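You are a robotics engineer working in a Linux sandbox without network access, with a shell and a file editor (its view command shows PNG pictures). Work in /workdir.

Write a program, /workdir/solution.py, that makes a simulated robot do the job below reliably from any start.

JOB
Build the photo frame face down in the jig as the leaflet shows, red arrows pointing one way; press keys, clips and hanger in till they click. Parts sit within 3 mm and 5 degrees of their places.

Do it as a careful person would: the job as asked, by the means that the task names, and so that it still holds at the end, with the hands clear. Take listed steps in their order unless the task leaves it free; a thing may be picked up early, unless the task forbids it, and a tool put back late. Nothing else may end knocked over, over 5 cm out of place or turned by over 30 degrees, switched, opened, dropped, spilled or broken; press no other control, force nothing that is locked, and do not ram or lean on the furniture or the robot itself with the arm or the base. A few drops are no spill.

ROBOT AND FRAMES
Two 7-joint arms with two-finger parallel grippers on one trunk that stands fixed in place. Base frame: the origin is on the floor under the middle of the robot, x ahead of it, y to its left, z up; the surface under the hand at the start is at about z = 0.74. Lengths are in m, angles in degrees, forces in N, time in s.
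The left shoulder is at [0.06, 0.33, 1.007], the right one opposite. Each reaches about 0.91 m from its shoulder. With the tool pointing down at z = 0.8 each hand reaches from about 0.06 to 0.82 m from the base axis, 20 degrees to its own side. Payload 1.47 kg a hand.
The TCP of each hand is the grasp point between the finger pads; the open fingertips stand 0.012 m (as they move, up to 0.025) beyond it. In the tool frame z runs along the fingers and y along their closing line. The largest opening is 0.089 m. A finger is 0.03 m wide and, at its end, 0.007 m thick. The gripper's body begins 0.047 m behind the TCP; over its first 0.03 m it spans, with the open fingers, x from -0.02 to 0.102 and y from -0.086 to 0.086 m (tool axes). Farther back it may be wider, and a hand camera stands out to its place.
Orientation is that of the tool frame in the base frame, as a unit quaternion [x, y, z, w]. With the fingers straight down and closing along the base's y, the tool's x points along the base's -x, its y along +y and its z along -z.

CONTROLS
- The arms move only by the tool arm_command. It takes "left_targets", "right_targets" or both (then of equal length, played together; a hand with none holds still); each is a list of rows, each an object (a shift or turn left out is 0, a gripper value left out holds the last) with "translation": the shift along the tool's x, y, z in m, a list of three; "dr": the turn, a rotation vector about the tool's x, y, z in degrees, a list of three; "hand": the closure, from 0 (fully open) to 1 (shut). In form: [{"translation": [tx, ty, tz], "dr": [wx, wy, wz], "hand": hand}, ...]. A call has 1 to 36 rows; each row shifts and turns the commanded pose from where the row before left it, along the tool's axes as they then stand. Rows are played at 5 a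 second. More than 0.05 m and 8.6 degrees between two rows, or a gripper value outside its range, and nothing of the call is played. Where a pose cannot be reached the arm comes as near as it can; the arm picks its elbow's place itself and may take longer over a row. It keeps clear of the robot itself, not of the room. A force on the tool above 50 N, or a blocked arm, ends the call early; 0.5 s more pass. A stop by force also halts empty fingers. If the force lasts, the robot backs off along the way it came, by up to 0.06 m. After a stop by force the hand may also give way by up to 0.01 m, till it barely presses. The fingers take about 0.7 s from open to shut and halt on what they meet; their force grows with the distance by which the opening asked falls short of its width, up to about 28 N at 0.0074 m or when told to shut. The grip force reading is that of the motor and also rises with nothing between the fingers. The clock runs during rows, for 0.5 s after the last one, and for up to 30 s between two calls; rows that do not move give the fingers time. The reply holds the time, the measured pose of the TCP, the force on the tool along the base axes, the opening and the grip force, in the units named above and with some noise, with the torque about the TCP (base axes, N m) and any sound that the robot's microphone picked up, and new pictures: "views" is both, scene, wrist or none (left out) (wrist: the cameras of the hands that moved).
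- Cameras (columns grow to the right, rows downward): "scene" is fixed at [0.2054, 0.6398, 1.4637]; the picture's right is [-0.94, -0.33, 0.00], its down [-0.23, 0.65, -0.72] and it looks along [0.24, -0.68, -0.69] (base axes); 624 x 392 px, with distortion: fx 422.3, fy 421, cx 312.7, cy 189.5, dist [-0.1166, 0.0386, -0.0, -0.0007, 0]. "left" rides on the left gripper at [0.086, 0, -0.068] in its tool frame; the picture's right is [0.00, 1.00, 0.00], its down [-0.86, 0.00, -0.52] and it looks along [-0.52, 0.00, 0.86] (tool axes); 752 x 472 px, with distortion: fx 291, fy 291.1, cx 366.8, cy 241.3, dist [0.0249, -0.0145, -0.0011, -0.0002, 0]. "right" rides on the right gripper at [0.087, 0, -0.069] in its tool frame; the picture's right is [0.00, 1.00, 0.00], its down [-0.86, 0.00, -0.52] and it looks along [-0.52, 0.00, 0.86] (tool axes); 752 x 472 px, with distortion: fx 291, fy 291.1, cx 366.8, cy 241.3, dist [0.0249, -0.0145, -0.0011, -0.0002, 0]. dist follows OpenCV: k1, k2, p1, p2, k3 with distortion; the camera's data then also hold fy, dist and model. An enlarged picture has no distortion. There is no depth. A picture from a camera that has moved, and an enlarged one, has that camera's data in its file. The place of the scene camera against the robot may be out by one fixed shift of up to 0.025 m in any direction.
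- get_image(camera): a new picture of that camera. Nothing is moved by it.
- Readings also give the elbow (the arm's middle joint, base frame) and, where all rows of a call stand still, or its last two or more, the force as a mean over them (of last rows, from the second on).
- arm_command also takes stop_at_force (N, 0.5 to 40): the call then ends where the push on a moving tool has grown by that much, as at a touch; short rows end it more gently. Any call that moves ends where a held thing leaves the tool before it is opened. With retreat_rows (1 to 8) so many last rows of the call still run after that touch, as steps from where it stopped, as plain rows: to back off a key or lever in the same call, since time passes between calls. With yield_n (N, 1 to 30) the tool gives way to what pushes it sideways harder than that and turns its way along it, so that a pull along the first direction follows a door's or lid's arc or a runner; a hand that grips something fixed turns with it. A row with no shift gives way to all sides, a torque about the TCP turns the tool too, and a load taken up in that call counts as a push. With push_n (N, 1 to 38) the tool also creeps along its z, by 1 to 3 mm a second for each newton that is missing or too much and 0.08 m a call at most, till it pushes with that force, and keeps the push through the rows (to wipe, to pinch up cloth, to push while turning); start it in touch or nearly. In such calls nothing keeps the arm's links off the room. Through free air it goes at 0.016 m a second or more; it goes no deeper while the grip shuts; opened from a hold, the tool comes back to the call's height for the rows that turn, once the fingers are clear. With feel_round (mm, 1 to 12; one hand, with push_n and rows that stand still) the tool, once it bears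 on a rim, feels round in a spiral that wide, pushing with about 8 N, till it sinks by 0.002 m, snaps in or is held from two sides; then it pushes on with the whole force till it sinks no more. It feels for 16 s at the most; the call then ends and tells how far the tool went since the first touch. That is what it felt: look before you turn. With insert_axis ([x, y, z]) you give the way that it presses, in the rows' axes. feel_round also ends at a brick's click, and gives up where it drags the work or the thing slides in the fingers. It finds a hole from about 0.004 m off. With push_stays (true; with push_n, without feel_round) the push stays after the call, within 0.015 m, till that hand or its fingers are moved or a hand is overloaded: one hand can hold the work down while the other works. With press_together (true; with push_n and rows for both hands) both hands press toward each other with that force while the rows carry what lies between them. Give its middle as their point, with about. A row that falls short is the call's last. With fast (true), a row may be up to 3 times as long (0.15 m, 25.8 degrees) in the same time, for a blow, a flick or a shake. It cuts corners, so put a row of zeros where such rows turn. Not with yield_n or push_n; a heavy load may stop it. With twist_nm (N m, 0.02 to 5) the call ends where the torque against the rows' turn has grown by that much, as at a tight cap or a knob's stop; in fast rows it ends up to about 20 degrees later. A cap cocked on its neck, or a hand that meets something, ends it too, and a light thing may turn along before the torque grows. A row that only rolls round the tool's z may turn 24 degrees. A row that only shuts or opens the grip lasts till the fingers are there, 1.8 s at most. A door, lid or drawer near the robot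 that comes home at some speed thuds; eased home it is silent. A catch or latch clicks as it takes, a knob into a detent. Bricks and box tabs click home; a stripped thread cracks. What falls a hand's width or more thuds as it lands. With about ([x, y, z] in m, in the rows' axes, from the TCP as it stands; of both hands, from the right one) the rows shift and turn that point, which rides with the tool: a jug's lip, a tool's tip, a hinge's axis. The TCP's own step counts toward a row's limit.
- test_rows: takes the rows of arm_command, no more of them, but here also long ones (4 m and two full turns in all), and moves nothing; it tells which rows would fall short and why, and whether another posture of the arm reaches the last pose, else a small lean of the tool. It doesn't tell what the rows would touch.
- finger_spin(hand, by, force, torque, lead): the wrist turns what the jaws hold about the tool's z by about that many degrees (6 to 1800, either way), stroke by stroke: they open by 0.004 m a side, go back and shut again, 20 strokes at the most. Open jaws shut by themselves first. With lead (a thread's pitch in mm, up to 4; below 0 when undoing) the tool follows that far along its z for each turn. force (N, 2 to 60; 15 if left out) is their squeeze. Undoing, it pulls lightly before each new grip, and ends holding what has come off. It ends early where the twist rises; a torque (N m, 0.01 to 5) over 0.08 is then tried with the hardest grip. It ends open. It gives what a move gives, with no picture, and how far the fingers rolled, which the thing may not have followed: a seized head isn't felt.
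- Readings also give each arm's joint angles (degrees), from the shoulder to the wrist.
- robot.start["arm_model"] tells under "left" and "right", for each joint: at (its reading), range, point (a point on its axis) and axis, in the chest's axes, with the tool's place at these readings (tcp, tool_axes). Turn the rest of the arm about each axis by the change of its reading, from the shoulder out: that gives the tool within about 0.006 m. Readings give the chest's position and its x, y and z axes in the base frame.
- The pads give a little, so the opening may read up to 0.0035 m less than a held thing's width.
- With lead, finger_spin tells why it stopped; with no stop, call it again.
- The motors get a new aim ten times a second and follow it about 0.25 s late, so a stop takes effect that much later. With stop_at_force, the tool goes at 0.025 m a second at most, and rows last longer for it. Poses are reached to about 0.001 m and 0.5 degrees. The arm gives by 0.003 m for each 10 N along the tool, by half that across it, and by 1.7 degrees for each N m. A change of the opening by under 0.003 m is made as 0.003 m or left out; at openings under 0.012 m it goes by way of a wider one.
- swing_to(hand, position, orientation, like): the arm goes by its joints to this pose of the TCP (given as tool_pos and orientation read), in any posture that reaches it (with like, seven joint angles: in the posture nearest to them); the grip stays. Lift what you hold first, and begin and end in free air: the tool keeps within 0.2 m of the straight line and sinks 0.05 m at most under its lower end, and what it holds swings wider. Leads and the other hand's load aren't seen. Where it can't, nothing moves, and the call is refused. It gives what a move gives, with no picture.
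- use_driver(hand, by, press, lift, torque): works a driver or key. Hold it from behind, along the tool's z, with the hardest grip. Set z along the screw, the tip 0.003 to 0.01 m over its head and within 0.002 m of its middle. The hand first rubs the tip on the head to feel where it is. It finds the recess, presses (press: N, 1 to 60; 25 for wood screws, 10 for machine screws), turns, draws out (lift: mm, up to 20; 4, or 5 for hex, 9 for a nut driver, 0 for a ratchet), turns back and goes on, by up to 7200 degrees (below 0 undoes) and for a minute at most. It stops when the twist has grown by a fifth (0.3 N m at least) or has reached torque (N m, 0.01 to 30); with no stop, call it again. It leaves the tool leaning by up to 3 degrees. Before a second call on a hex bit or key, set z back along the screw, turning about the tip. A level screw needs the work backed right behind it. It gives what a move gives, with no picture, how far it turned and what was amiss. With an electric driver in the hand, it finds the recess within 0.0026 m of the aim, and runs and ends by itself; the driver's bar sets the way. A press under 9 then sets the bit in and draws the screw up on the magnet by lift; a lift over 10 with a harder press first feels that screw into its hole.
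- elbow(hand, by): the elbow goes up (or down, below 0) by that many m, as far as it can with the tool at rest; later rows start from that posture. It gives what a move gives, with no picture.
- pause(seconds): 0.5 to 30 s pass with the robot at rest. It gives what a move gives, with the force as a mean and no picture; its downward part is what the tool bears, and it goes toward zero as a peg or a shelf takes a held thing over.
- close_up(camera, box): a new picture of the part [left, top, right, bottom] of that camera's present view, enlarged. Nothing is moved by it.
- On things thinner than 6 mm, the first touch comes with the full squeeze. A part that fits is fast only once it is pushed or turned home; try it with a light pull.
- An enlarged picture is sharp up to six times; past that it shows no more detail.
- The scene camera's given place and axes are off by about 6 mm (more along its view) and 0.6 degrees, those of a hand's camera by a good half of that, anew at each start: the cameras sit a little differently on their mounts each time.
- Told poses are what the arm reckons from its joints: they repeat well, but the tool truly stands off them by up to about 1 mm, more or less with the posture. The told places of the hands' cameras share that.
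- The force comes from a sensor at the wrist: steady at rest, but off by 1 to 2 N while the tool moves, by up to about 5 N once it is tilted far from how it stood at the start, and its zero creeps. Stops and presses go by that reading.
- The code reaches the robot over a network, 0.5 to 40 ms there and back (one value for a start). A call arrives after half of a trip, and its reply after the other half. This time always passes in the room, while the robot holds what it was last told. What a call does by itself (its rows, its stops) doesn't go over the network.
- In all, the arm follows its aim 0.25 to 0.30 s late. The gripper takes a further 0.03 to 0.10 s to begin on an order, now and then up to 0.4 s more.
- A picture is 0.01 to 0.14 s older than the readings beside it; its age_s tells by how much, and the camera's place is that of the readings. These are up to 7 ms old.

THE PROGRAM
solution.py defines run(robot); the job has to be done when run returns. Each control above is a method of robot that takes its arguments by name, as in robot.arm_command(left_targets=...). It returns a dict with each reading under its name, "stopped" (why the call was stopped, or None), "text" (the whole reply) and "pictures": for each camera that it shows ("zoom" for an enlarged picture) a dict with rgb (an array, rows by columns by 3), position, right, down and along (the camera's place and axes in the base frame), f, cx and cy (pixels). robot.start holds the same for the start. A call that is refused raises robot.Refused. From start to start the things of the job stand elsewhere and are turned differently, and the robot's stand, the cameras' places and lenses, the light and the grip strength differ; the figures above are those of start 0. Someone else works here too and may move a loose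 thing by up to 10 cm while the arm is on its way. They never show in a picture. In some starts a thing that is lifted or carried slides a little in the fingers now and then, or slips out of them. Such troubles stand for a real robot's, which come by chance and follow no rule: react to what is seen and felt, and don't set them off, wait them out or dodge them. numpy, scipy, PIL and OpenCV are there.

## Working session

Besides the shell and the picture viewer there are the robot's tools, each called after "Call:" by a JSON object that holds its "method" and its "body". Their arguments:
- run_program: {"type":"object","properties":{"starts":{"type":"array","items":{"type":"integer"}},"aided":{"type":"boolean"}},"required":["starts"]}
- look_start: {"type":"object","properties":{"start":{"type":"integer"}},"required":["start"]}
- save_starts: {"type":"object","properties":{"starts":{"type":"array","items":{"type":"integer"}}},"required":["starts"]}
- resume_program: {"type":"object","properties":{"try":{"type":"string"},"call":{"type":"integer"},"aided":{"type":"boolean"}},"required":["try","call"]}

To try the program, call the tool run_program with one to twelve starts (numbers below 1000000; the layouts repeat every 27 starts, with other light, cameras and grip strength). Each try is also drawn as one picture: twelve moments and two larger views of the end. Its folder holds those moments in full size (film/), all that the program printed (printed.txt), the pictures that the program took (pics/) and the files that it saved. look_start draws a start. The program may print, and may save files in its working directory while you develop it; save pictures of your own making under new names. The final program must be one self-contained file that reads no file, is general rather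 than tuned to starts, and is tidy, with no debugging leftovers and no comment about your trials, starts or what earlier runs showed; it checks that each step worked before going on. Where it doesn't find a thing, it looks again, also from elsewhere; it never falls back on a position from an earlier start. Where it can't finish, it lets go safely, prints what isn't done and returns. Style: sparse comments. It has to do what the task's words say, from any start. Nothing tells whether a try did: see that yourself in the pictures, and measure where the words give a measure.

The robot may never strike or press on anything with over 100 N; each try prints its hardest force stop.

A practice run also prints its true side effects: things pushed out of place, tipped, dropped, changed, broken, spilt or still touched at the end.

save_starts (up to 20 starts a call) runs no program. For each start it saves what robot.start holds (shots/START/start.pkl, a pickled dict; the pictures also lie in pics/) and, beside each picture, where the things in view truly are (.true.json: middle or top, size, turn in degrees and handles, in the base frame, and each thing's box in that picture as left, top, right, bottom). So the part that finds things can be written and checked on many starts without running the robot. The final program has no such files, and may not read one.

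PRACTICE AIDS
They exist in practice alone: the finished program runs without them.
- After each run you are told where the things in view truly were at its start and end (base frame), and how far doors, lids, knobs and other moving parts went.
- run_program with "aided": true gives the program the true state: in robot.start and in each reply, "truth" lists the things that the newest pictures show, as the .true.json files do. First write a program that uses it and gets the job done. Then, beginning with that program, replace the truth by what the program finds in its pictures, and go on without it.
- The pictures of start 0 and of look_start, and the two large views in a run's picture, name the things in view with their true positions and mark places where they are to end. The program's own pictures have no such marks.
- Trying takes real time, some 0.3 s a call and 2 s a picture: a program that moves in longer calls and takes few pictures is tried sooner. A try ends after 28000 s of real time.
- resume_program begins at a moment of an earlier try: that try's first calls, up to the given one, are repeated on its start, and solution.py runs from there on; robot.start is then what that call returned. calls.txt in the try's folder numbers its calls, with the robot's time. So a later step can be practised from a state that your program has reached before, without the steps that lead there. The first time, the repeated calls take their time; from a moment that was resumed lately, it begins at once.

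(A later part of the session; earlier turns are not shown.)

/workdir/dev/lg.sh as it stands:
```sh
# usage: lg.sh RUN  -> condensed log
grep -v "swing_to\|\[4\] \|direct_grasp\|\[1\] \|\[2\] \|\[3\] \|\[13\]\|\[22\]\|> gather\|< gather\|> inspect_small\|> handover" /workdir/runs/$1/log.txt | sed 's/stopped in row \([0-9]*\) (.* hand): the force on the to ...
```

Call:
{"method": "run_program", "body": {"starts": [282,283,284,285,286,287,288,289,290,291,292,293]}}

```text
start 282: the program ran to its end; ended at 2095 s after 1189 calls; force stops 0; side effects: none; picture: runs/049_start282/film.png
truly, at the start (base frame, m): short frame rail middle [0.505, 0.205, 0.759], turned 0.0 degrees; long frame rail middle [0.505, 0.133, 0.759], turned 0.0 degrees; short frame rail middle [0.505, 0.277, 0.759], turned 0.0 degrees; long frame rail middle [0.531, 0.383, 0.759], turned -22.0 degrees; small glass pane middle [0.58, -0.247, 0.775], turned 0.0 degrees; mounted photo middle [0.45, -0.247, 0.775], turned 0.0 degrees; photo back middle [0.52, -0.402, 0.776], turned -90.0 degrees; bow tie key middle [0.306, 0.144, 0.746], turned -43.0 degrees; back clip middle [0.398, -0.192, 0.754], turned -10.0 degrees; bow tie key middle [0.322, 0.043, 0.755], turned 44.0 degrees; back clip middle [0.308, -0.448, 0.745], turned -33.0 degrees; bow tie key middle [0.366, 0.304, 0.755], turned 63.0 degrees; back clip middle [0.41, -0.384, 0.754], turned 170.0 degrees; bow tie key middle [0.362, 0.175, 0.755], turned 122.0 degrees; back clip middle [0.321, -0.177, 0.754], turned -10.0 degrees; toothed brass hanger middle [0.652, -0.303, 0.749], turned 47.0 degrees
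truly, at the end (base frame, m): short frame rail middle [0.585, -0.031, 0.768], turned -90.0 degrees; long frame rail middle [0.496, -0.095, 0.768], turned 180.0 degrees; short frame rail middle [0.407, -0.031, 0.768], turned 90.0 degrees; long frame rail middle [0.496, 0.033, 0.768], turned 0.0 degrees; small glass pane middle [0.496, -0.032, 0.771], turned 90.0 degrees; mounted photo middle [0.496, -0.031, 0.773], turned -90.0 degrees; photo back middle [0.496, -0.032, 0.776], turned -90.0 degrees; bow tie key middle [0.404, 0.036, 0.772], turned -90.0 degrees; back clip middle [0.496, 0.023, 0.78], turned 0.0 degrees; bow tie key middle [0.588, -0.098, 0.772], turned 90.0 degrees; back clip middle [0.417, -0.031, 0.78], turned 90.0 degrees; bow tie key middle [0.404, -0.098, 0.772], turned 179.0 degrees; back clip middle [0.575, -0.031, 0.78], turned -90.0 degrees; bow tie key middle [0.588, 0.036, 0.772], turned 1.0 degrees; back clip middle [0.496, -0.085, 0.78], turned -180.0 degrees; toothed brass hanger middle [0.546, -0.032, 0.779], turned 90.0 degrees
Looking again: the long rail slipped out.
The frame is built.
calls 1189 pics 177 t 2095 cpu 185 real 3082

start 283: the program ran to its end; ended at 2008 s after 1101 calls; force stops 0; side effects: none; picture: runs/049_start283/film.png
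truly, at the start (base frame, m): short frame rail middle [0.655, 0.255, 0.759], turned 0.0 degrees; long frame rail middle [0.655, 0.183, 0.759], turned 0.0 degrees; short frame rail middle [0.655, 0.327, 0.759], turned 0.0 degrees; long frame rail middle [0.655, 0.399, 0.759], turned 0.0 degrees; small glass pane middle [0.73, -0.197, 0.775], turned 0.0 degrees; mounted photo middle [0.6, -0.197, 0.775], turned 0.0 degrees; photo back middle [0.67, -0.352, 0.776], turned -90.0 degrees; bow tie key middle [0.495, 0.174, 0.755], turned -165.0 degrees; back clip middle [0.444, -0.108, 0.745], turned 151.0 degrees; bow tie key middle [0.457, 0.367, 0.746], turned 147.0 degrees; back clip middle [0.581, -0.351, 0.754], turned 122.0 degrees; bow tie key middle [0.467, 0.447, 0.755], turned -71.0 degrees; back clip middle [0.576, -0.3, 0.754], turned -83.0 degrees; bow tie key middle [0.595, 0.445, 0.755], turned 17.0 degrees; back clip middle [0.441, -0.304, 0.748], turned -123.0 degrees; toothed brass hanger middle [0.56, -0.403, 0.754], turned -22.0 degrees
truly, at the end (base frame, m): short frame rail middle [0.734, 0.017, 0.768], turned -90.0 degrees; long frame rail middle [0.645, -0.047, 0.768], turned -180.0 degrees; short frame rail middle [0.556, 0.017, 0.768], turned 90.0 degrees; long frame rail middle [0.645, 0.082, 0.768], turned 0.0 degrees; small glass pane middle [0.646, 0.017, 0.771], turned 90.0 degrees; mounted photo middle [0.644, 0.016, 0.773], turned -90.0 degrees; photo back middle [0.645, 0.016, 0.776], turned -90.0 degrees; bow tie key middle [0.737, -0.05, 0.772], turned -91.0 degrees; back clip middle [0.645, -0.037, 0.78], turned -180.0 degrees; bow tie key middle [0.553, 0.084, 0.772], turned 90.0 degrees; back clip middle [0.724, 0.017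, 0.78], turned -90.0 degrees; bow tie key middle [0.553, -0.05, 0.772], turned 179.0 degrees; back clip middle [0.645, 0.072, 0.78], turned 0.0 degrees; bow tie key middle [0.737, 0.085, 0.772], turned 0.0 degrees; back clip middle [0.566, 0.017, 0.78], turned 90.0 degrees; toothed brass hanger middle [0.695, 0.016, 0.779], turned -89.0 degrees
The frame is built.
calls 1096 pics 165 t 2008 cpu 140 real 2935

start 284: the program ran to its end; ended at 2476 s after 1421 calls; force stops 0; side effects: none; picture: runs/049_start284/film.png
truly, at the start (base frame, m): short frame rail middle [0.555, 0.205, 0.759], turned 0.0 degrees; long frame rail middle [0.494, 0.102, 0.759], turned 176.0 degrees; short frame rail middle [0.555, 0.277, 0.759], turned 0.0 degrees; long frame rail middle [0.555, 0.349, 0.759], turned 0.0 degrees; small glass pane middle [0.63, -0.247, 0.775], turned 0.0 degrees; mounted photo middle [0.5, -0.247, 0.775], turned 0.0 degrees; photo back middle [0.57, -0.402, 0.776], turned -90.0 degrees; bow tie key middle [0.414, 0.19, 0.755], turned 28.0 degrees; back clip middle [0.559, -0.154, 0.754], turned 107.0 degrees; bow tie key middle [0.66, 0.253, 0.755], turned 96.0 degrees; back clip middle [0.439, -0.35, 0.754], turned 153.0 degrees; bow tie key middle [0.506, 0.421, 0.746], turned -9.0 degrees; back clip middle [0.362, -0.488, 0.745], turned -122.0 degrees; bow tie key middle [0.387, 0.412, 0.745], turned -14.0 degrees; back clip middle [0.438, -0.414, 0.754], turned 86.0 degrees; toothed brass hanger middle [0.357, -0.16, 0.75], turned -168.0 degrees
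truly, at the end (base frame, m): short frame rail middle [0.635, -0.033, 0.768], turned -90.0 degrees; long frame rail middle [0.546, -0.097, 0.768], turned -180.0 degrees; short frame rail middle [0.457, -0.033, 0.768], turned 90.0 degrees; long frame rail middle [0.546, 0.031, 0.768], turned 0.0 degrees; small glass pane middle [0.546, -0.033, 0.771], turned 90.0 degrees; mounted photo middle [0.545, -0.032, 0.773], turned -90.0 degrees; photo back middle [0.546, -0.032, 0.776], turned -90.0 degrees; bow tie key middle [0.638, 0.035, 0.772], turned -1.0 degrees; back clip middle [0.546, -0.087, 0.78], turned -180.0 degrees; bow tie key middle [0.638, -0.1, 0.772], turned 90.0 degrees; back clip middle [0.546, 0.021, 0.78], turned 0.0 degrees; bow tie key middle [0.453, 0.034, 0.772], turned -91.0 degrees; back clip middle [0.467, -0.033, 0.78], turned 90.0 degrees; bow tie key middle [0.454, -0.1, 0.772], turned 0.0 degrees; back clip middle [0.625, -0.033, 0.78], turned -90.0 degrees; toothed brass hanger middle [0.596, -0.032, 0.779], turned -90.0 degrees
Looking again: the key was the wrong way up.
Looking again: the key was the wrong way up.
Looking again: the clip slipped out.
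The frame is built.
calls 1421 pics 199 t 2476 cpu 100 real 3584

start 285: the program ran to its end; ended at 2769 s after 1556 calls; force stops 0; side effects: none; picture: runs/049_start285/film.png
truly, at the start (base frame, m): short frame rail middle [0.455, 0.205, 0.759], turned 0.0 degrees; long frame rail middle [0.436, 0.141, 0.759], turned 9.0 degrees; short frame rail middle [0.455, 0.277, 0.759], turned 0.0 degrees; long frame rail middle [0.374, 0.381, 0.759], turned -7.0 degrees; small glass pane middle [0.53, -0.247, 0.775], turned 0.0 degrees; mounted photo middle [0.4, -0.247, 0.775], turned 0.0 degrees; photo back middle [0.47, -0.402, 0.776], turned -90.0 degrees; bow tie key middle [0.343, 0.262, 0.755], turned 85.0 degrees; back clip middle [0.258, -0.059, 0.745], turned -140.0 degrees; bow tie key middle [0.254, 0.169, 0.745], turned 167.0 degrees; back clip middle [0.484, -0.338, 0.754], turned 174.0 degrees; bow tie key middle [0.249, 0.103, 0.748], turned -102.0 degrees; back clip middle [0.464, -0.237, 0.754], turned 46.0 degrees; bow tie key middle [0.287, -0.006, 0.755], turned 175.0 degrees; back clip middle [0.425, -0.157, 0.754], turned -63.0 degrees; toothed brass hanger middle [0.339, -0.343, 0.754], turned 93.0 degrees
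truly, at the end (base frame, m): short frame rail middle [0.533, -0.032, 0.768], turned -90.0 degrees; long frame rail middle [0.444, -0.096, 0.768], turned -180.0 degrees; short frame rail middle [0.355, -0.033, 0.768], turned 90.0 degrees; long frame rail middle [0.444, 0.032, 0.768], turned 0.0 degrees; small glass pane middle [0.445, -0.033, 0.771], turned -90.0 degrees; mounted photo middle [0.444, -0.032, 0.773], turned -90.0 degrees; photo back middle [0.444, -0.032, 0.776], turned -90.0 degrees; bow tie key middle [0.536, 0.035, 0.772], turned -180.0 degrees; back clip middle [0.523, -0.032, 0.78], turned -90.0 degrees; bow tie key middle [0.352, 0.034, 0.772], turned 90.0 degrees; back clip middle [0.365, -0.033, 0.78], turned 91.0 degrees; bow tie key middle [0.353, -0.1, 0.772], turned -180.0 degrees; back clip middle [0.444, -0.086, 0.78], turned -180.0 degrees; bow tie key middle [0.537, -0.099, 0.772], turned -90.0 degrees; back clip middle [0.444, 0.022, 0.78], turned 0.0 degrees; toothed brass hanger middle [0.494, -0.032, 0.779], turned -90.0 degrees
Looking again: the key was the wrong way up.
Looking again: the fingers did not close on the key.
Looking again: the fingers did not close on the key.
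Looking again: the key was the wrong way up.
Looking again: the fingers did not close on the key.
Not done: short rail 3.
calls 1556 pics 220 t 2769 cpu 135 real 3795

start 286: the program ran to its end; ended at 2495 s after 1407 calls; force stops 0; side effects: none; picture: runs/049_start286/film.png
truly, at the start (base frame, m): short frame rail middle [0.605, 0.205, 0.759], turned 0.0 degrees; long frame rail middle [0.605, 0.133, 0.759], turned 0.0 degrees; short frame rail middle [0.605, 0.277, 0.759], turned 0.0 degrees; long frame rail middle [0.657, 0.407, 0.759], turned -142.0 degrees; small glass pane middle [0.68, -0.247, 0.775], turned 0.0 degrees; mounted photo middle [0.55, -0.247, 0.775], turned 0.0 degrees; photo back middle [0.62, -0.402, 0.776], turned -90.0 degrees; bow tie key middle [0.496, 0.383, 0.755], turned 102.0 degrees; back clip middle [0.42, -0.203, 0.754], turned -2.0 degrees; bow tie key middle [0.452, 0.349, 0.755], turned -176.0 degrees; back clip middle [0.42, -0.345, 0.754], turned 5.0 degrees; bow tie key middle [0.452, 0.103, 0.755], turned -134.0 degrees; back clip middle [0.781, -0.323, 0.745], turned 89.0 degrees; bow tie key middle [0.534, 0.091, 0.755], turned -2.0 degrees; back clip middle [0.762, -0.188, 0.745], turned -97.0 degrees; toothed brass hanger middle [0.465, -0.152, 0.753], turned -29.0 degrees
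truly, at the end (base frame, m): short frame rail middle [0.685, -0.031, 0.768], turned -90.0 degrees; long frame rail middle [0.596, -0.095, 0.768], turned -180.0 degrees; short frame rail middle [0.507, -0.032, 0.768], turned 90.0 degrees; long frame rail middle [0.596, 0.033, 0.768], turned 0.0 degrees; small glass pane middle [0.595, -0.031, 0.771], turned 90.0 degrees; mounted photo middle [0.596, -0.031, 0.773], turned -90.0 degrees; photo back middle [0.595, -0.032, 0.776], turned -90.0 degrees; bow tie key middle [0.504, 0.035, 0.772], turned -90.0 degrees; back clip middle [0.596, 0.023, 0.78], turned 0.0 degrees; back clip middle [0.517, -0.032, 0.78], turned 90.0 degrees; bow tie key middle [0.688, 0.036, 0.772], turned -179.0 degrees; back clip middle [0.675, -0.031, 0.78], turned -90.0 degrees; bow tie key middle [0.688, -0.098, 0.772], turned 91.0 degrees; back clip middle [0.596, -0.085, 0.78], turned 180.0 degrees; toothed brass hanger middle [0.645, -0.032, 0.779], turned -91.0 degrees; keepsake button middle [0.433, 0.488, 0.75], turned -90.0 degrees
Looking again: the key was the wrong way up.
Looking again: the key was the wrong way up.
The frame is built.
calls 1405 pics 196 t 2495 cpu 141 real 3572

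start 287: the program ran to its end; ended at 1863 s after 1058 calls; force stops 0; side effects: none; picture: runs/049_start287/film.png
truly, at the start (base frame, m): short frame rail middle [0.455, 0.205, 0.759], turned 0.0 degrees; long frame rail middle [0.479, 0.144, 0.759], turned 1.0 degrees; short frame rail middle [0.503, 0.283, 0.759], turned -8.0 degrees; long frame rail middle [0.458, 0.384, 0.759], turned 161.0 degrees; small glass pane middle [0.53, -0.247, 0.775], turned 0.0 degrees; mounted photo middle [0.4, -0.247, 0.775], turned 0.0 degrees; photo back middle [0.47, -0.402, 0.776], turned -90.0 degrees; bow tie key middle [0.298, 0.379, 0.755], turned -48.0 degrees; back clip middle [0.287, -0.026, 0.754], turned -7.0 degrees; bow tie key middle [0.275, 0.181, 0.755], turned 151.0 degrees; back clip middle [0.238, 0.098, 0.745], turned -9.0 degrees; bow tie key middle [0.319, 0.175, 0.755], turned -110.0 degrees; back clip middle [0.327, -0.376, 0.754], turned -136.0 degrees; bow tie key middle [0.25, -0.074, 0.748], turned 80.0 degrees; back clip middle [0.237, -0.112, 0.745], turned 135.0 degrees; toothed brass hanger middle [0.272, -0.436, 0.752], turned -127.0 degrees
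truly, at the end (base frame, m): short frame rail middle [0.534, -0.032, 0.768], turned -90.0 degrees; long frame rail middle [0.445, -0.096, 0.768], turned 180.0 degrees; short frame rail middle [0.356, -0.031, 0.768], turned 90.0 degrees; long frame rail middle [0.445, 0.032, 0.768], turned 0.0 degrees; small glass pane middle [0.446, -0.031, 0.771], turned 90.0 degrees; mounted photo middle [0.446, -0.031, 0.773], turned -90.0 degrees; photo back middle [0.444, -0.033, 0.776], turned -90.0 degrees; bow tie key middle [0.353, -0.099, 0.772], turned 179.0 degrees; back clip middle [0.445, -0.086, 0.78], turned 180.0 degrees; bow tie key middle [0.537, 0.035, 0.772], turned -180.0 degrees; back clip middle [0.445, 0.022, 0.78], turned 0.0 degrees; bow tie key middle [0.537, -0.099, 0.772], turned 91.0 degrees; back clip middle [0.366, -0.031, 0.78], turned 90.0 degrees; bow tie key middle [0.353, 0.036, 0.772], turned 91.0 degrees; back clip middle [0.524, -0.032, 0.78], turned -90.0 degrees; toothed brass hanger middle [0.494, -0.033, 0.779], turned -90.0 degrees
The frame is built.
calls 1058 pics 149 t 1863 cpu 81 real 2718

start 288: the program ran to its end; ended at 2487 s after 1440 calls; force stops 0; side effects: none; picture: runs/049_start288/film.png
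truly, at the start (base frame, m): short frame rail middle [0.505, 0.205, 0.759], turned 0.0 degrees; long frame rail middle [0.505, 0.133, 0.759], turned 0.0 degrees; short frame rail middle [0.505, 0.277, 0.759], turned 0.0 degrees; long frame rail middle [0.479, 0.398, 0.759], turned 166.0 degrees; small glass pane middle [0.58, -0.247, 0.775], turned 0.0 degrees; mounted photo middle [0.45, -0.247, 0.775], turned 0.0 degrees; photo back middle [0.52, -0.402, 0.776], turned -90.0 degrees; bow tie key middle [0.386, 0.272, 0.755], turned -59.0 degrees; back clip middle [0.33, -0.148, 0.754], turned -27.0 degrees; bow tie key middle [0.325, 0.018, 0.755], turned -179.0 degrees; back clip middle [0.383, -0.157, 0.754], turned -168.0 degrees; bow tie key middle [0.36, 0.137, 0.755], turned 149.0 degrees; back clip middle [0.509, -0.336, 0.754], turned 178.0 degrees; bow tie key middle [0.304, 0.18, 0.745], turned 105.0 degrees; back clip middle [0.318, -0.239, 0.754], turned 2.0 degrees; toothed brass hanger middle [0.435, -0.459, 0.754], turned -176.0 degrees
truly, at the end (base frame, m): short frame rail middle [0.585, -0.032, 0.768], turned -90.0 degrees; long frame rail middle [0.496, -0.096, 0.768], turned -180.0 degrees; short frame rail middle [0.406, -0.032, 0.768], turned 90.0 degrees; long frame rail middle [0.495, 0.032, 0.768], turned 0.0 degrees; mounted photo middle [0.495, -0.032, 0.773], turned -90.0 degrees; photo back middle [0.497, -0.033, 0.776], turned -90.0 degrees; bow tie key middle [0.404, -0.1, 0.772], turned 0.0 degrees; back clip middle [0.496, -0.086, 0.78], turned -180.0 degrees; bow tie key middle [0.588, -0.099, 0.772], turned -90.0 degrees; back clip middle [0.495, 0.022, 0.78], turned 0.0 degrees; bow tie key middle [0.587, 0.035,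 0.772], turned -180.0 degrees; back clip middle [0.575, -0.032, 0.78], turned -89.0 degrees; bow tie key middle [0.403, 0.035, 0.772], turned 90.0 degrees; back clip middle [0.416, -0.032, 0.78], turned 90.0 degrees; toothed brass hanger middle [0.547, -0.033, 0.779], turned -91.0 degrees
Looking again: the short rail slipped out.
Looking again: the key was the wrong way up.
Looking again: the clip does not go in.
The frame is built.
calls 1440 pics 182 t 2487 cpu 90 real 3823

start 289: the program ran to its end; ended at 2282 s after 1321 calls; force stops 0; side effects: none; picture: runs/049_start289/film.png
truly, at the start (base frame, m): short frame rail middle [0.655, 0.255, 0.759], turned 0.0 degrees; long frame rail middle [0.655, 0.183, 0.759], turned 0.0 degrees; short frame rail middle [0.655, 0.327, 0.759], turned 0.0 degrees; long frame rail middle [0.655, 0.399, 0.759], turned 0.0 degrees; small glass pane middle [0.73, -0.197, 0.775], turned 0.0 degrees; mounted photo middle [0.6, -0.197, 0.775], turned 0.0 degrees; photo back middle [0.67, -0.352, 0.776], turned -90.0 degrees; bow tie key middle [0.478, 0.071, 0.755], turned 38.0 degrees; back clip middle [0.785, -0.105, 0.754], turned -67.0 degrees; bow tie key middle [0.694, 0.444, 0.755], turned 56.0 degrees; back clip middle [0.514, -0.323, 0.754], turned -123.0 degrees; bow tie key middle [0.451, 0.429, 0.745], turned -70.0 degrees; back clip middle [0.581, -0.372, 0.754], turned -20.0 degrees; bow tie key middle [0.539, 0.46, 0.746], turned -168.0 degrees; back clip middle [0.678, -0.293, 0.754], turned -111.0 degrees; toothed brass hanger middle [0.495, -0.4, 0.753], turned 119.0 degrees
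truly, at the end (base frame, m): short frame rail middle [0.734, 0.017, 0.768], turned -90.0 degrees; long frame rail middle [0.645, -0.047, 0.768], turned -180.0 degrees; short frame rail middle [0.556, 0.017, 0.768], turned 90.0 degrees; long frame rail middle [0.645, 0.081, 0.768], turned 0.0 degrees; small glass pane middle [0.645, 0.018, 0.771], turned 90.0 degrees; mounted photo middle [0.644, 0.016, 0.773], turned -90.0 degrees; photo back middle [0.644, 0.016, 0.776], turned -90.0 degrees; bow tie key middle [0.737, -0.05, 0.772], turned 90.0 degrees; back clip middle [0.645, 0.071, 0.78], turned 0.0 degrees; bow tie key middle [0.737, 0.085, 0.772], turned 0.0 degrees; back clip middle [0.724, 0.017, 0.78], turned -90.0 degrees; back clip middle [0.566, 0.017, 0.78], turned 91.0 degrees; bow tie key middle [0.552, 0.084, 0.772], turned 90.0 degrees; back clip middle [0.645, -0.037, 0.78], turned 180.0 degrees; toothed brass hanger middle [0.694, 0.016, 0.779], turned 90.0 degrees; keepsake button middle [0.483, 0.538, 0.75], turned -90.0 degrees
Looking again: the key was the wrong way up.
Looking again: the fingers did not close on the clip.
The frame is built.
calls 1314 pics 179 t 2282 cpu 92 real 3347

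start 290: the program ran to its end; ended at 2433 s after 1309 calls; force stops 0; side effects: none; picture: runs/049_start290/film.png
truly, at the start (base frame, m): short frame rail middle [0.405, 0.205, 0.759], turned 0.0 degrees; long frame rail middle [0.405, 0.133, 0.759], turned 0.0 degrees; short frame rail middle [0.405, 0.277, 0.759], turned 0.0 degrees; long frame rail middle [0.475, 0.364, 0.759], turned -164.0 degrees; small glass pane middle [0.48, -0.247, 0.775], turned 0.0 degrees; mounted photo middle [0.35, -0.247, 0.775], turned 0.0 degrees; photo back middle [0.42, -0.402, 0.776], turned -90.0 degrees; bow tie key middle [0.32, 0.346, 0.755], turned -63.0 degrees; back clip middle [0.341, -0.472, 0.748], turned -92.0 degrees; bow tie key middle [0.189, 0.177, 0.745], turned -144.0 degrees; back clip middle [0.204, -0.068, 0.745], turned -58.0 degrees; bow tie key middle [0.296, 0.275, 0.755], turned -120.0 degrees; back clip middle [0.179, -0.433, 0.745], turned 69.0 degrees; bow tie key middle [0.444, 0.092, 0.755], turned -178.0 degrees; back clip middle [0.291, -0.399, 0.754], turned -143.0 degrees; toothed brass hanger middle [0.255, -0.412, 0.761], turned -90.0 degrees
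truly, at the end (base frame, m): short frame rail middle [0.485, -0.032, 0.768], turned -90.0 degrees; long frame rail middle [0.395, -0.096, 0.768], turned 179.0 degrees; short frame rail middle [0.307, -0.031, 0.768], turned 90.0 degrees; long frame rail middle [0.396, 0.032, 0.768], turned 0.0 degrees; small glass pane middle [0.395, -0.033, 0.771], turned 90.0 degrees; mounted photo middle [0.396, -0.031, 0.773], turned -91.0 degrees; photo back middle [0.395, -0.032, 0.776], turned -91.0 degrees; bow tie key middle [0.303, -0.098, 0.772], turned 179.0 degrees; back clip middle [0.395, -0.086, 0.78], turned 180.0 degrees; bow tie key middle [0.304, 0.036, 0.772], turned 88.0 degrees; back clip middle [0.396, 0.022, 0.78], turned -1.0 degrees; bow tie key middle [0.488, 0.035, 0.772], turned 180.0 degrees; back clip middle [0.317, -0.031, 0.78], turned 90.0 degrees; bow tie key middle [0.487, -0.099, 0.772], turned -91.0 degrees; back clip middle [0.475, -0.032, 0.78], turned -90.0 degrees; toothed brass hanger middle [0.445, -0.033, 0.779], turned -90.0 degrees
Looking again: the fingers did not close on the clip.
Looking again: right arm finds no way to [ 0.3  -0.5   1.02].
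The frame is built.
calls 1309 pics 200 t 2433 cpu 191 real 3414

start 291: the program ran to its end; ended at 3801 s after 1503 calls; force stops 0; side effects: none; picture: runs/049_start291/film.png
truly, at the start (base frame, m): short frame rail middle [0.505, 0.205, 0.759], turned 0.0 degrees; long frame rail middle [0.505, 0.133, 0.759], turned 0.0 degrees; short frame rail middle [0.505, 0.277, 0.759], turned 0.0 degrees; long frame rail middle [0.477, 0.414, 0.752], turned -180.0 degrees; small glass pane middle [0.58, -0.247, 0.775], turned 0.0 degrees; mounted photo middle [0.45, -0.247, 0.775], turned 0.0 degrees; photo back middle [0.52, -0.402, 0.776], turned -90.0 degrees; bow tie key middle [0.322, 0.011, 0.755], turned 101.0 degrees; back clip middle [0.421, -0.336, 0.754], turned 32.0 degrees; back clip middle [0.353, -0.173, 0.76], turned -8.0 degrees; bow tie key middle [0.349, 0.183, 0.755], turned -98.0 degrees; back clip middle [0.66, -0.315, 0.745], turned 118.0 degrees; bow tie key middle [0.63, 0.234, 0.755], turned 55.0 degrees; back clip middle [0.416, -0.452, 0.754], turned 34.0 degrees; toothed brass hanger middle [0.566, -0.151, 0.754], turned 5.0 degrees; photo frame job board middle [0.48, -0.032, 0.757], turned -90.0 degrees
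truly, at the end (base frame, m): short frame rail middle [0.507, 0.192, 0.759], turned 0.0 degrees; long frame rail middle [0.497, -0.108, 0.768], turned 180.0 degrees; short frame rail middle [0.507, 0.264, 0.759], turned 0.0 degrees; long frame rail middle [0.506, 0.402, 0.75], turned 180.0 degrees; small glass pane middle [0.58, -0.26, 0.775], turned 0.0 degrees; mounted photo middle [0.45, -0.26, 0.775], turned 0.0 degrees; photo back middle [0.52, -0.415, 0.776], turned -90.0 degrees; bow tie key middle [0.323, -0.001, 0.755], turned 101.0 degrees; bow tie key middle [0.305, 0.274, 0.746], turned 20.0 degrees; back clip middle [0.353, -0.185, 0.76], turned -9.0 degrees; bow tie key middle [0.351, 0.171, 0.755], turned -99.0 degrees; back clip middle [0.66, -0.315, 0.745], turned 118.0 degrees; bow tie key middle [0.632, 0.221, 0.755], turned 55.0 degrees; back clip middle [0.416, -0.465, 0.754], turned 34.0 degrees; toothed brass hanger middle [0.567, -0.165, 0.754], turned 5.0 degrees; keepsake button middle [0.333, 0.488, 0.75], turned -90.0 degrees
Looking again: the long rail slipped out.
Looking again: the fingers did not close on the long rail.
Looking again: the fingers did not close on the long rail.
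Looking again: the fingers did not close on the long rail.
Looking again: the fingers did not close on the long rail.
Looking again: the fingers did not close on the long rail.
Looking again: the fingers did not close on the long rail.
Looking again: the fingers did not close on the long rail.
Looking again: the fingers did not close on the long rail.
Looking again: the long rail is not where it was.
 sight, distance):
                                        ~~~~~~~~~~~~~~^^^^^^^^^^^^^^^^^^^^
  File "solution.py", line 923, in vantage
    self.rest()
    ~~~~~~~~~^^
  File "solution.py", line 774, in rest
    self.share(self.robot.pause(seconds=seconds))
               ~~~~~~~~~~~~~~~~^^^^^^^^^^^^^^^^^
  File "solution.py", line 2660, in g
    if Tap.t>CAP[0]: raise RuntimeError('practice time cap')
                     ^^^^^^^^^^^^^^^^^^^^^^^^^^^^^^^^^^^^^^^
RuntimeError: practice time cap

calls 1503 pics 401 t 3801 cpu 1425 real 4803

start 292: the program ran to its end; ended at 1898 s after 1082 calls; force stops 0; side effects: none; picture: runs/049_start292/film.png
truly, at the start (base frame, m): short frame rail middle [0.655, 0.255, 0.759], turned 0.0 degrees; long frame rail middle [0.672, 0.177, 0.759], turned -16.0 degrees; short frame rail middle [0.655, 0.327, 0.759], turned 0.0 degrees; long frame rail middle [0.678, 0.4, 0.759], turned -6.0 degrees; small glass pane middle [0.73, -0.197, 0.775], turned 0.0 degrees; mounted photo middle [0.6, -0.197, 0.775], turned 0.0 degrees; photo back middle [0.67, -0.352, 0.776], turned -90.0 degrees; bow tie key middle [0.489, 0.36, 0.755], turned 80.0 degrees; back clip middle [0.54, -0.155, 0.754], turned 171.0 degrees; bow tie key middle [0.512, 0.166, 0.755], turned 27.0 degrees; back clip middle [0.458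, -0.359, 0.75], turned -177.0 degrees; bow tie key middle [0.515, 0.46, 0.748], turned -163.0 degrees; back clip middle [0.441, -0.111, 0.745], turned 178.0 degrees; bow tie key middle [0.494, 0.216, 0.755], turned -7.0 degrees; toothed brass hanger middle [0.453, -0.059, 0.745], turned 81.0 degrees; joining jig middle [0.645, 0.018, 0.76], turned -90.0 degrees
truly, at the end (base frame, m): short frame rail middle [0.735, 0.017, 0.768], turned -90.0 degrees; long frame rail middle [0.646, -0.047, 0.768], turned 180.0 degrees; short frame rail middle [0.557, 0.018, 0.768], turned 90.0 degrees; long frame rail middle [0.646, 0.082, 0.768], turned 0.0 degrees; small glass pane middle [0.646, 0.018, 0.771], turned 90.0 degrees; mounted photo middle [0.646, 0.016, 0.773], turned -90.0 degrees; photo back middle [0.647, 0.018, 0.776], turned -90.0 degrees; bow tie key middle [0.554, -0.05, 0.772], turned 0.0 degrees; back clip middle [0.646, 0.072, 0.78], turned 0.0 degrees; bow tie key middle [0.738, -0.05, 0.772], turned 89.0 degrees; back clip middle [0.567, 0.018, 0.78], turned 90.0 degrees; bow tie key middle [0.554, 0.085, 0.772], turned 90.0 degrees; back clip middle [0.725, 0.017, 0.78], turned -90.0 degrees; bow tie key middle [0.738, 0.085, 0.772], turned 0.0 degrees; back clip middle [0.646, -0.037, 0.78], turned -180.0 degrees; toothed brass hanger middle [0.697, 0.018, 0.779], turned 90.0 degrees
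The frame is built.
calls 1078 pics 152 t 1898 cpu 79 real 2715

start 293: the program ran to its end; ended at 1908 s after 1117 calls; force stops 0; side effects: none; picture: runs/049_start293/film.png
truly, at the start (base frame, m): short frame rail middle [0.455, 0.155, 0.759], turned 0.0 degrees; long frame rail middle [0.245, 0.013, 0.75], turned 90.0 degrees; short frame rail middle [0.501, 0.226, 0.759], turned 16.0 degrees; long frame rail middle [0.455, 0.299, 0.759], turned 0.0 degrees; small glass pane middle [0.53, -0.297, 0.775], turned 0.0 degrees; mounted photo middle [0.4, -0.297, 0.775], turned 0.0 degrees; photo back middle [0.47, -0.452, 0.776], turned -90.0 degrees; bow tie key middle [0.255, 0.288, 0.746], turned -69.0 degrees; back clip middle [0.618, -0.354, 0.745], turned -157.0 degrees; bow tie key middle [0.394, 0.07, 0.755], turned -149.0 degrees; back clip middle [0.323, -0.373, 0.761], turned 101.0 degrees; bow tie key middle [0.583, 0.102, 0.755], turned 16.0 degrees; back clip middle [0.47, -0.267, 0.754], turned -151.0 degrees; bow tie key middle [0.456, 0.092, 0.755], turned -91.0 degrees; back clip middle [0.554, -0.39, 0.754], turned -101.0 degrees; toothed brass hanger middle [0.374, -0.399, 0.754], turned -53.0 degrees
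truly, at the end (base frame, m): short frame rail middle [0.533, -0.083, 0.768], turned -90.0 degrees; long frame rail middle [0.444, -0.147, 0.768], turned 180.0 degrees; short frame rail middle [0.355, -0.082, 0.768], turned 90.0 degrees; long frame rail middle [0.444, -0.019, 0.768], turned 0.0 degrees; mounted photo middle [0.443, -0.082, 0.773], turned -90.0 degrees; photo back middle [0.444, -0.083, 0.776], turned -90.0 degrees; bow tie key middle [0.352, -0.015, 0.772], turned -90.0 degrees; back clip middle [0.523, -0.083, 0.78], turned -90.0 degrees; bow tie key middle [0.352, -0.15, 0.772], turned 180.0 degrees; back clip middle [0.444, -0.029, 0.78], turned 0.0 degrees; bow tie key middle [0.536, -0.016, 0.772], turned -180.0 degrees; back clip middle [0.444, -0.137, 0.78], turned -180.0 degrees; bow tie key middle [0.536, -0.15, 0.772], turned 89.0 degrees; back clip middle [0.365, -0.082, 0.78], turned 90.0 degrees; toothed brass hanger middle [0.494, -0.083, 0.779], turned 90.0 degrees; yellow baby t-shirt middle [0.463, 0.823, 0.763], its own corners (two of the hem, then the upper outer ends) [[0.518, 0.774, 0.775], [0.367, 0.773, 0.742], [0.448, 0.919, 0.741], [0.537, 0.791, 0.767]], the middle of its top edge [0.529, 0.778, 0.742], 25% lying open
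Looking again: the clip was stuck.
The frame is built.
calls 1117 pics 156 t 1908 cpu 66 real 2861
```

```bash
cd /workdir && ls runs | tail -15 && wc -l src/*.py
```

```text
048_start279
048_start280
048_start281
049_start282
049_start283
049_start284
049_start285
049_start286
049_start287
049_start288
049_start289
049_start290
049_start291
049_start292
049_start293
   117 src/a_base.py
   264 src/b_vision.py
   560 src/c_arm.py
   156 src/d_parts.py
    92 src/e_grasp.py
   250 src/f_find.py
   319 src/g_bench.py
   275 src/h_hands.py
   593 src/i_build.py
  2626 total
```

```bash
cd /workdir && bash dev/lg.sh 049_start291 | head -150
```

```text
> locate #0
 > calibrate #11
 < calibrate True 0.4s
 > calibrate #24
 < calibrate True 0.2s
< locate None 4.0s
 > inspect_flat #35 [11. 165. 11.] [long rail short rail]
 > inspect_flat #41 [10. 309. 10.] [long rail short rail]
 > inspect_flat #47 [-42. 437. 19.] [long rail short rail]
> inspect_flat #53 [85. -215. 26.] [glass] T[582. -247. 773.]
> inspect_flat #62 [-45. -215. 26.] [photo] T[451. -246. 774.]
> inspect_flat #68 [25. -370. 27.] [back] T[521. -401. 774.]
 < inspect_small <key [-146. 216. 7.] up [-0.01 -0.01 1. ] > 1.4s
 < inspect_small <key [-190. 307. -2.] up [0. -0. 1.] > 1.6s
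 < inspect_small <hanger [70. -119. 5.] up [0.01 0.03 1. ] > 1.3s
 < inspect_small <key [135. 267. 6.] up [0. -0. 1.] > 1.4s
 < inspect_small <clip [-143. -141. 12.] up [-0.05 -0.01 1. ] > 1.3s
 < inspect_small <clip [164. -283. -4.] up [0.95 -0.08 -0.29] > 13.1s
 < inspect_small <clip [-75. -305. 5.] up [-0.96 -0.07 -0.28] > 1.4s
 < inspect_small <clip [-79. -421. 5.] up [-0.96 -0.06 -0.27] > 1.3s
 < inspect_small <key [-174. 43. 7.] up [0. 0. 1.] > 1.3s
> pick #211 <long rail [-18. 445. 3.] up [0. 0.47 0.88] > <G left w30.0 1.69 z[0. 0. -1.] in[-0. 3. 38.67]>
 fit0 long rail [v61 v62] 1.00 [0.28 0.61 0.6 ] [0.02 -0.07 -0.14] 
 # 225 l [3.5] [477.2 425.1 778.6] [0.1, -0.3, 0.1] 0.036 
 shut 0.0301 [0.4 0.1 0.3]
 # 227 l [12] [477.6 425.1 786.9] [0.1, -0.6, -0.9] 0.0301 
> put_rail #228 left T[0. -64. 10.]
 # 229 l [] [481.3 398. 901. ] [0.1, -0.1, -0.2] 0.0 heard: thud|stopped in row 7 (left hand): the held thing left the tool
!!! Looking again: the long rail slipped out.
> inspect_fallen #230 [-12. 420. 4.] long rail
 > inspect_fallen #237 [3. 447. 31.] long rail False
 < inspect_fallen None 34.5s
< inspect_fallen None 73.6s
 > inspect_flat #249 [15. 447. 9.] [long rail short rail]
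 > inspect_flat #260 [-27. 447. 14.] [long rail short rail]
 > inspect_flat #267 [2. 453. 9.] [long rail short rail]
 < inspect_flat None 4.4s
 > inspect_flat #279 [18. 207. 10.] [long rail short rail]
 > inspect_flat #286 [-16. 85. -3.] [long rail short rail]
 < inspect_flat None 3.5s
 > inspect_flat #303 [115. -5. 7.] [long rail short rail]
 > inspect_flat #318 [35. -125. 16.] [long rail short rail]
 > inspect_flat #324 [7. -120. -2.] [long rail short rail]
 < inspect_flat None 4.2s
 > inspect_flat #333 [-303. -334. 6.] [long rail short rail]
 > inspect_flat #340 [-223. -329. 20.] [long rail short rail]
 < inspect_flat None 4.3s
 > inspect_flat #348 [-56. -417. 4.] [long rail short rail]
 > inspect_flat #354 [9. -435. 18.] [long rail short rail]
 < inspect_flat None 4.5s
 > inspect_flat #360 [-166. -416. 6.] [long rail short rail]
 > inspect_flat #368 [-66. -426. -12.] [long rail short rail]
 < inspect_flat None 4.2s
 > inspect_flat #377 [26. -430. 6.] [long rail short rail]
 > inspect_flat #383 [223. -146. -5.] [long rail short rail]
 < inspect_flat None 3.9s
> pick #392 <long rail [10. 165. 10.] up [-0. 0.01 1. ] > <G left w30.0 1.78 z[0. 0. -1.] in[-0. 3. 38.67]>
 fit1 long rail [v110 v111] 1.00 [-0.21 0.4 0.14] [-0.17 -0.18 -0.06] 
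 # 405 l [3.5] [505.2 136.8 787. ] [0.4, -0.3, 0.1] 0.0347 
 shut 0.0301 [0.4 -0.5 0.3]
 # 409 l [12] [505.2 136.6 796.9] [0.6, -0.6, -0.7] 0.0301 
> put_rail #410 left T[0. -64. 10.]
 fit2 marks [v112 v113] 0.92 [-1.62 -0.81 1.27] [0.01 0.03 0.1 ] 
 fit9 long rail [v114] 0.92 [0.08 -0.13 0.1 ] [-0.34 0.08 -0.11] 
 # 423 l [5] [496.2 -98.9 810.5] [0.3, -0.5, -0.1] 0.0301 
 # 424 l [5] [496.8 -96.6 808.7] [0.6, -0.6, -0.3] 0.0301 
 # 425 l [5] [496.5 -97.1 805.3] [0.3, -0.8, -0.8] 0.0301 STOP7
 wiggle [0.9 -0.3 -2.9] [-0.1 -0.3 -0.7]
 # 428 l [6] [497.1 -97.8 797.1] [0.1, -0.6, 0.3] 0.0301 STOP10
< put_rail True 0.3s
 > inspect_flat #436 [-30. 455. 10.] [long rail short rail]
 > inspect_flat #442 [-1. 452. 2.] [long rail short rail]
 < inspect_flat None 5.1s
 > inspect_flat #448 [7. 438. 9.] [long rail short rail]
 > inspect_flat #457 [14. 80. 7.] [long rail short rail]
 > inspect_flat #463 [116. 22. 2.] [long rail short rail]
 < inspect_flat None 5.3s
 > inspect_flat #496 [-86. -421. 11.] [long rail short rail]
 > inspect_flat #503 [7. -426. 4.] [long rail short rail]
 < inspect_flat None 5.8s
 > inspect_flat #515 [22. -433. 19.] [long rail short rail]
 > inspect_flat #522 [-41. -433. 14.] [long rail short rail]
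 > inspect_flat #530 [12. -425. 11.] [long rail short rail]
 < inspect_flat None 3.1s
 < inspect_flat None 6.1s
 > inspect_flat #538 [87. -434. 17.] [long rail short rail]
 > inspect_flat #546 [22. -429. 13.] [long rail short rail]
 < inspect_flat None 3.1s
 < inspect_flat None 6.1s
 > inspect_flat #561 [7. 431. 10.] [long rail short rail]
 < inspect_flat None 3.3s
> pick #567 <long rail [-2. 452. 2.] up [0. -0.11 0.99] > <G left w30.0 1.79 z[0. 0. -1.] in[-0. 3. 38.67]>
 fit10 long rail [v154 v155] 0.76 [-0.15 -0.23 0.45] [0.22 -0.63 -0.02] 
 # 579 l [3.5] [492.2 426.4 779.5] [0.6, -0.2, -0.4] 0.0357 
 shut 0.0133 [-0.2 2.1 13.3]
!!! Looking again: the fingers did not close on the long rail.
> inspect_fallen #585 [-2. 452. 2.] long rail
< inspect_fallen None 45.5s
 > inspect_flat #594 [2. 452. -1.] [long rail short rail]
 > inspect_flat #600 [-44. 451. 14.] [long rail short rail]
> pick #606 <long rail [2. 446. 10.] up [0. -0.46 0.89] > <G left w30.0 1.68 z[0. 0. -1.] in[-0. 3. 38.67]>
 fit18 long rail [v163 v164] 0.66 [-2.28 -1.38 -1.01] [-0.12 -0.88 0.33] 
 # 616 l [3.5] [497. 432. 780.1] [0.6, -0.7, -0.2] 0.0357 
 shut 0.0065 [-1.2 8.8 5.3]
!!! Looking again: the fingers did not close on the long rail.
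> inspect_fallen #620 [2. 446. 10.] long rail
< inspect_fallen None 44.1s
 > inspect_flat #629 [-4. 448. 17.] [long rail short rail]
> pick #635 <long rail [3. 447. 4.] up [-0. -0.27 0.96] > <G left w30.0 1.75 z[0. 0. -1.] in[0. -3. 38.67]>
 fit26 long rail [v170 v171] 0.86 [2.24 -1.02 2.44] [0.96 0.76 -0.1 ] 
 # 644 l [3.5] [499.5 423.5 781.5] [0.7, -0.4, -0.2] 0.0353 
 shut 0.0068 [-1.4 9.3 8.9]
!!! Looking again: the fingers did not close on the long rail.
> inspect_fallen #650 [3. 447. 4.] long rail
< inspect_fallen None 42.4s
 > inspect_flat #661 [25. 443. 4.] [long rail short rail]
 > inspect_flat #668 [-76. 448. 13.] [long rail short rail]
 > inspect_flat #676 [-20. 444. 11.] [long rail short rail]
 < inspect_flat None 3.1s
 < inspect_flat None 5.9s
 > inspect_flat #684 [-31. 452. 7.] [long rail short rail]
> pick #692 <long rail [6. 445. 4.] up [0. -0.26 0.97] > <G left w30.0 1.76 z[0. 0. -1.] in[-0. 3. 38.67]>
 fit34 long rail [v183 v184] 0.88 [-1.93 -0.56 2.41] [0.24 -1.33 0.22] 
 # 704 l [3.5] [498.2 423.6 781.7] [0.4, -0.3, 0.0] 0.0357 
 shut 0.0084 [-1.2 9.8 9. ]
!!! Looking again: the fingers did not close on the long rail.
> inspect_fallen #710 [6. 445. 4.] long rail
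< inspect_fallen None 34.4s
 > inspect_flat #719 [15. 442. 4.] [long rail short rail]
 > inspect_flat #725 [28. 471. -5.] [long rail short rail]
 < inspect_flat None 3.9s
> pick #731 <long rail [8. 444. 11.] up [-0. -0.55 0.84] > <G left w30.0 1.63 z[0. 0. -1.] in[0. -3. 38.67]>
 fit42 long rail [v192 v193] 0.57 [-0.28 -1.61 0.02] [0.11 0.3 -0.21] 
 # 741 l [3.5] [502.2 429.7 782.4] [1.1, 1.3, 1.2] 0.0357 
 shut 0.0077 [-0.3 11.4 5.1]
!!! Looking again: the fingers did not close on the long rail.
> inspect_fallen #747 [8. 444. 11.] long rail
 > inspect_fallen #754 [-2. 439. 50.] long rail False
 < inspect_fallen None 34.3s
< inspect_fallen None 78.1s
 > inspect_flat #766 [8. 444. -1.] [long rail short rail]
 > inspect_flat #777 [-41. 469. 4.] [long rail short rail]
> pick #784 <long rail [7. 440. 12.] up [-0. -0.56 0.83] > <G left w30.0 1.47 z[-0.17 0. -0.98] in[2.82 3. 40.93]>
 fit50 long rail [v204 v205] 0.54 [-0.37 -0.41 -0.02] [0.01 -0.32 -0. ] 
 # 796 l [3.5] [503.7 428.2 784.9] [1.1, 0.9, 0.5] 0.036 
 shut 0.0 [0.3 7.2 5.3]
!!! Looking again: the fingers did not close on the long rail.
> inspect_fallen #802 [7. 440. 12.] long rail
 > inspect_fallen #808 [-7. 431. 50.] long rail False
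 < inspect_fallen None 41.8s
```

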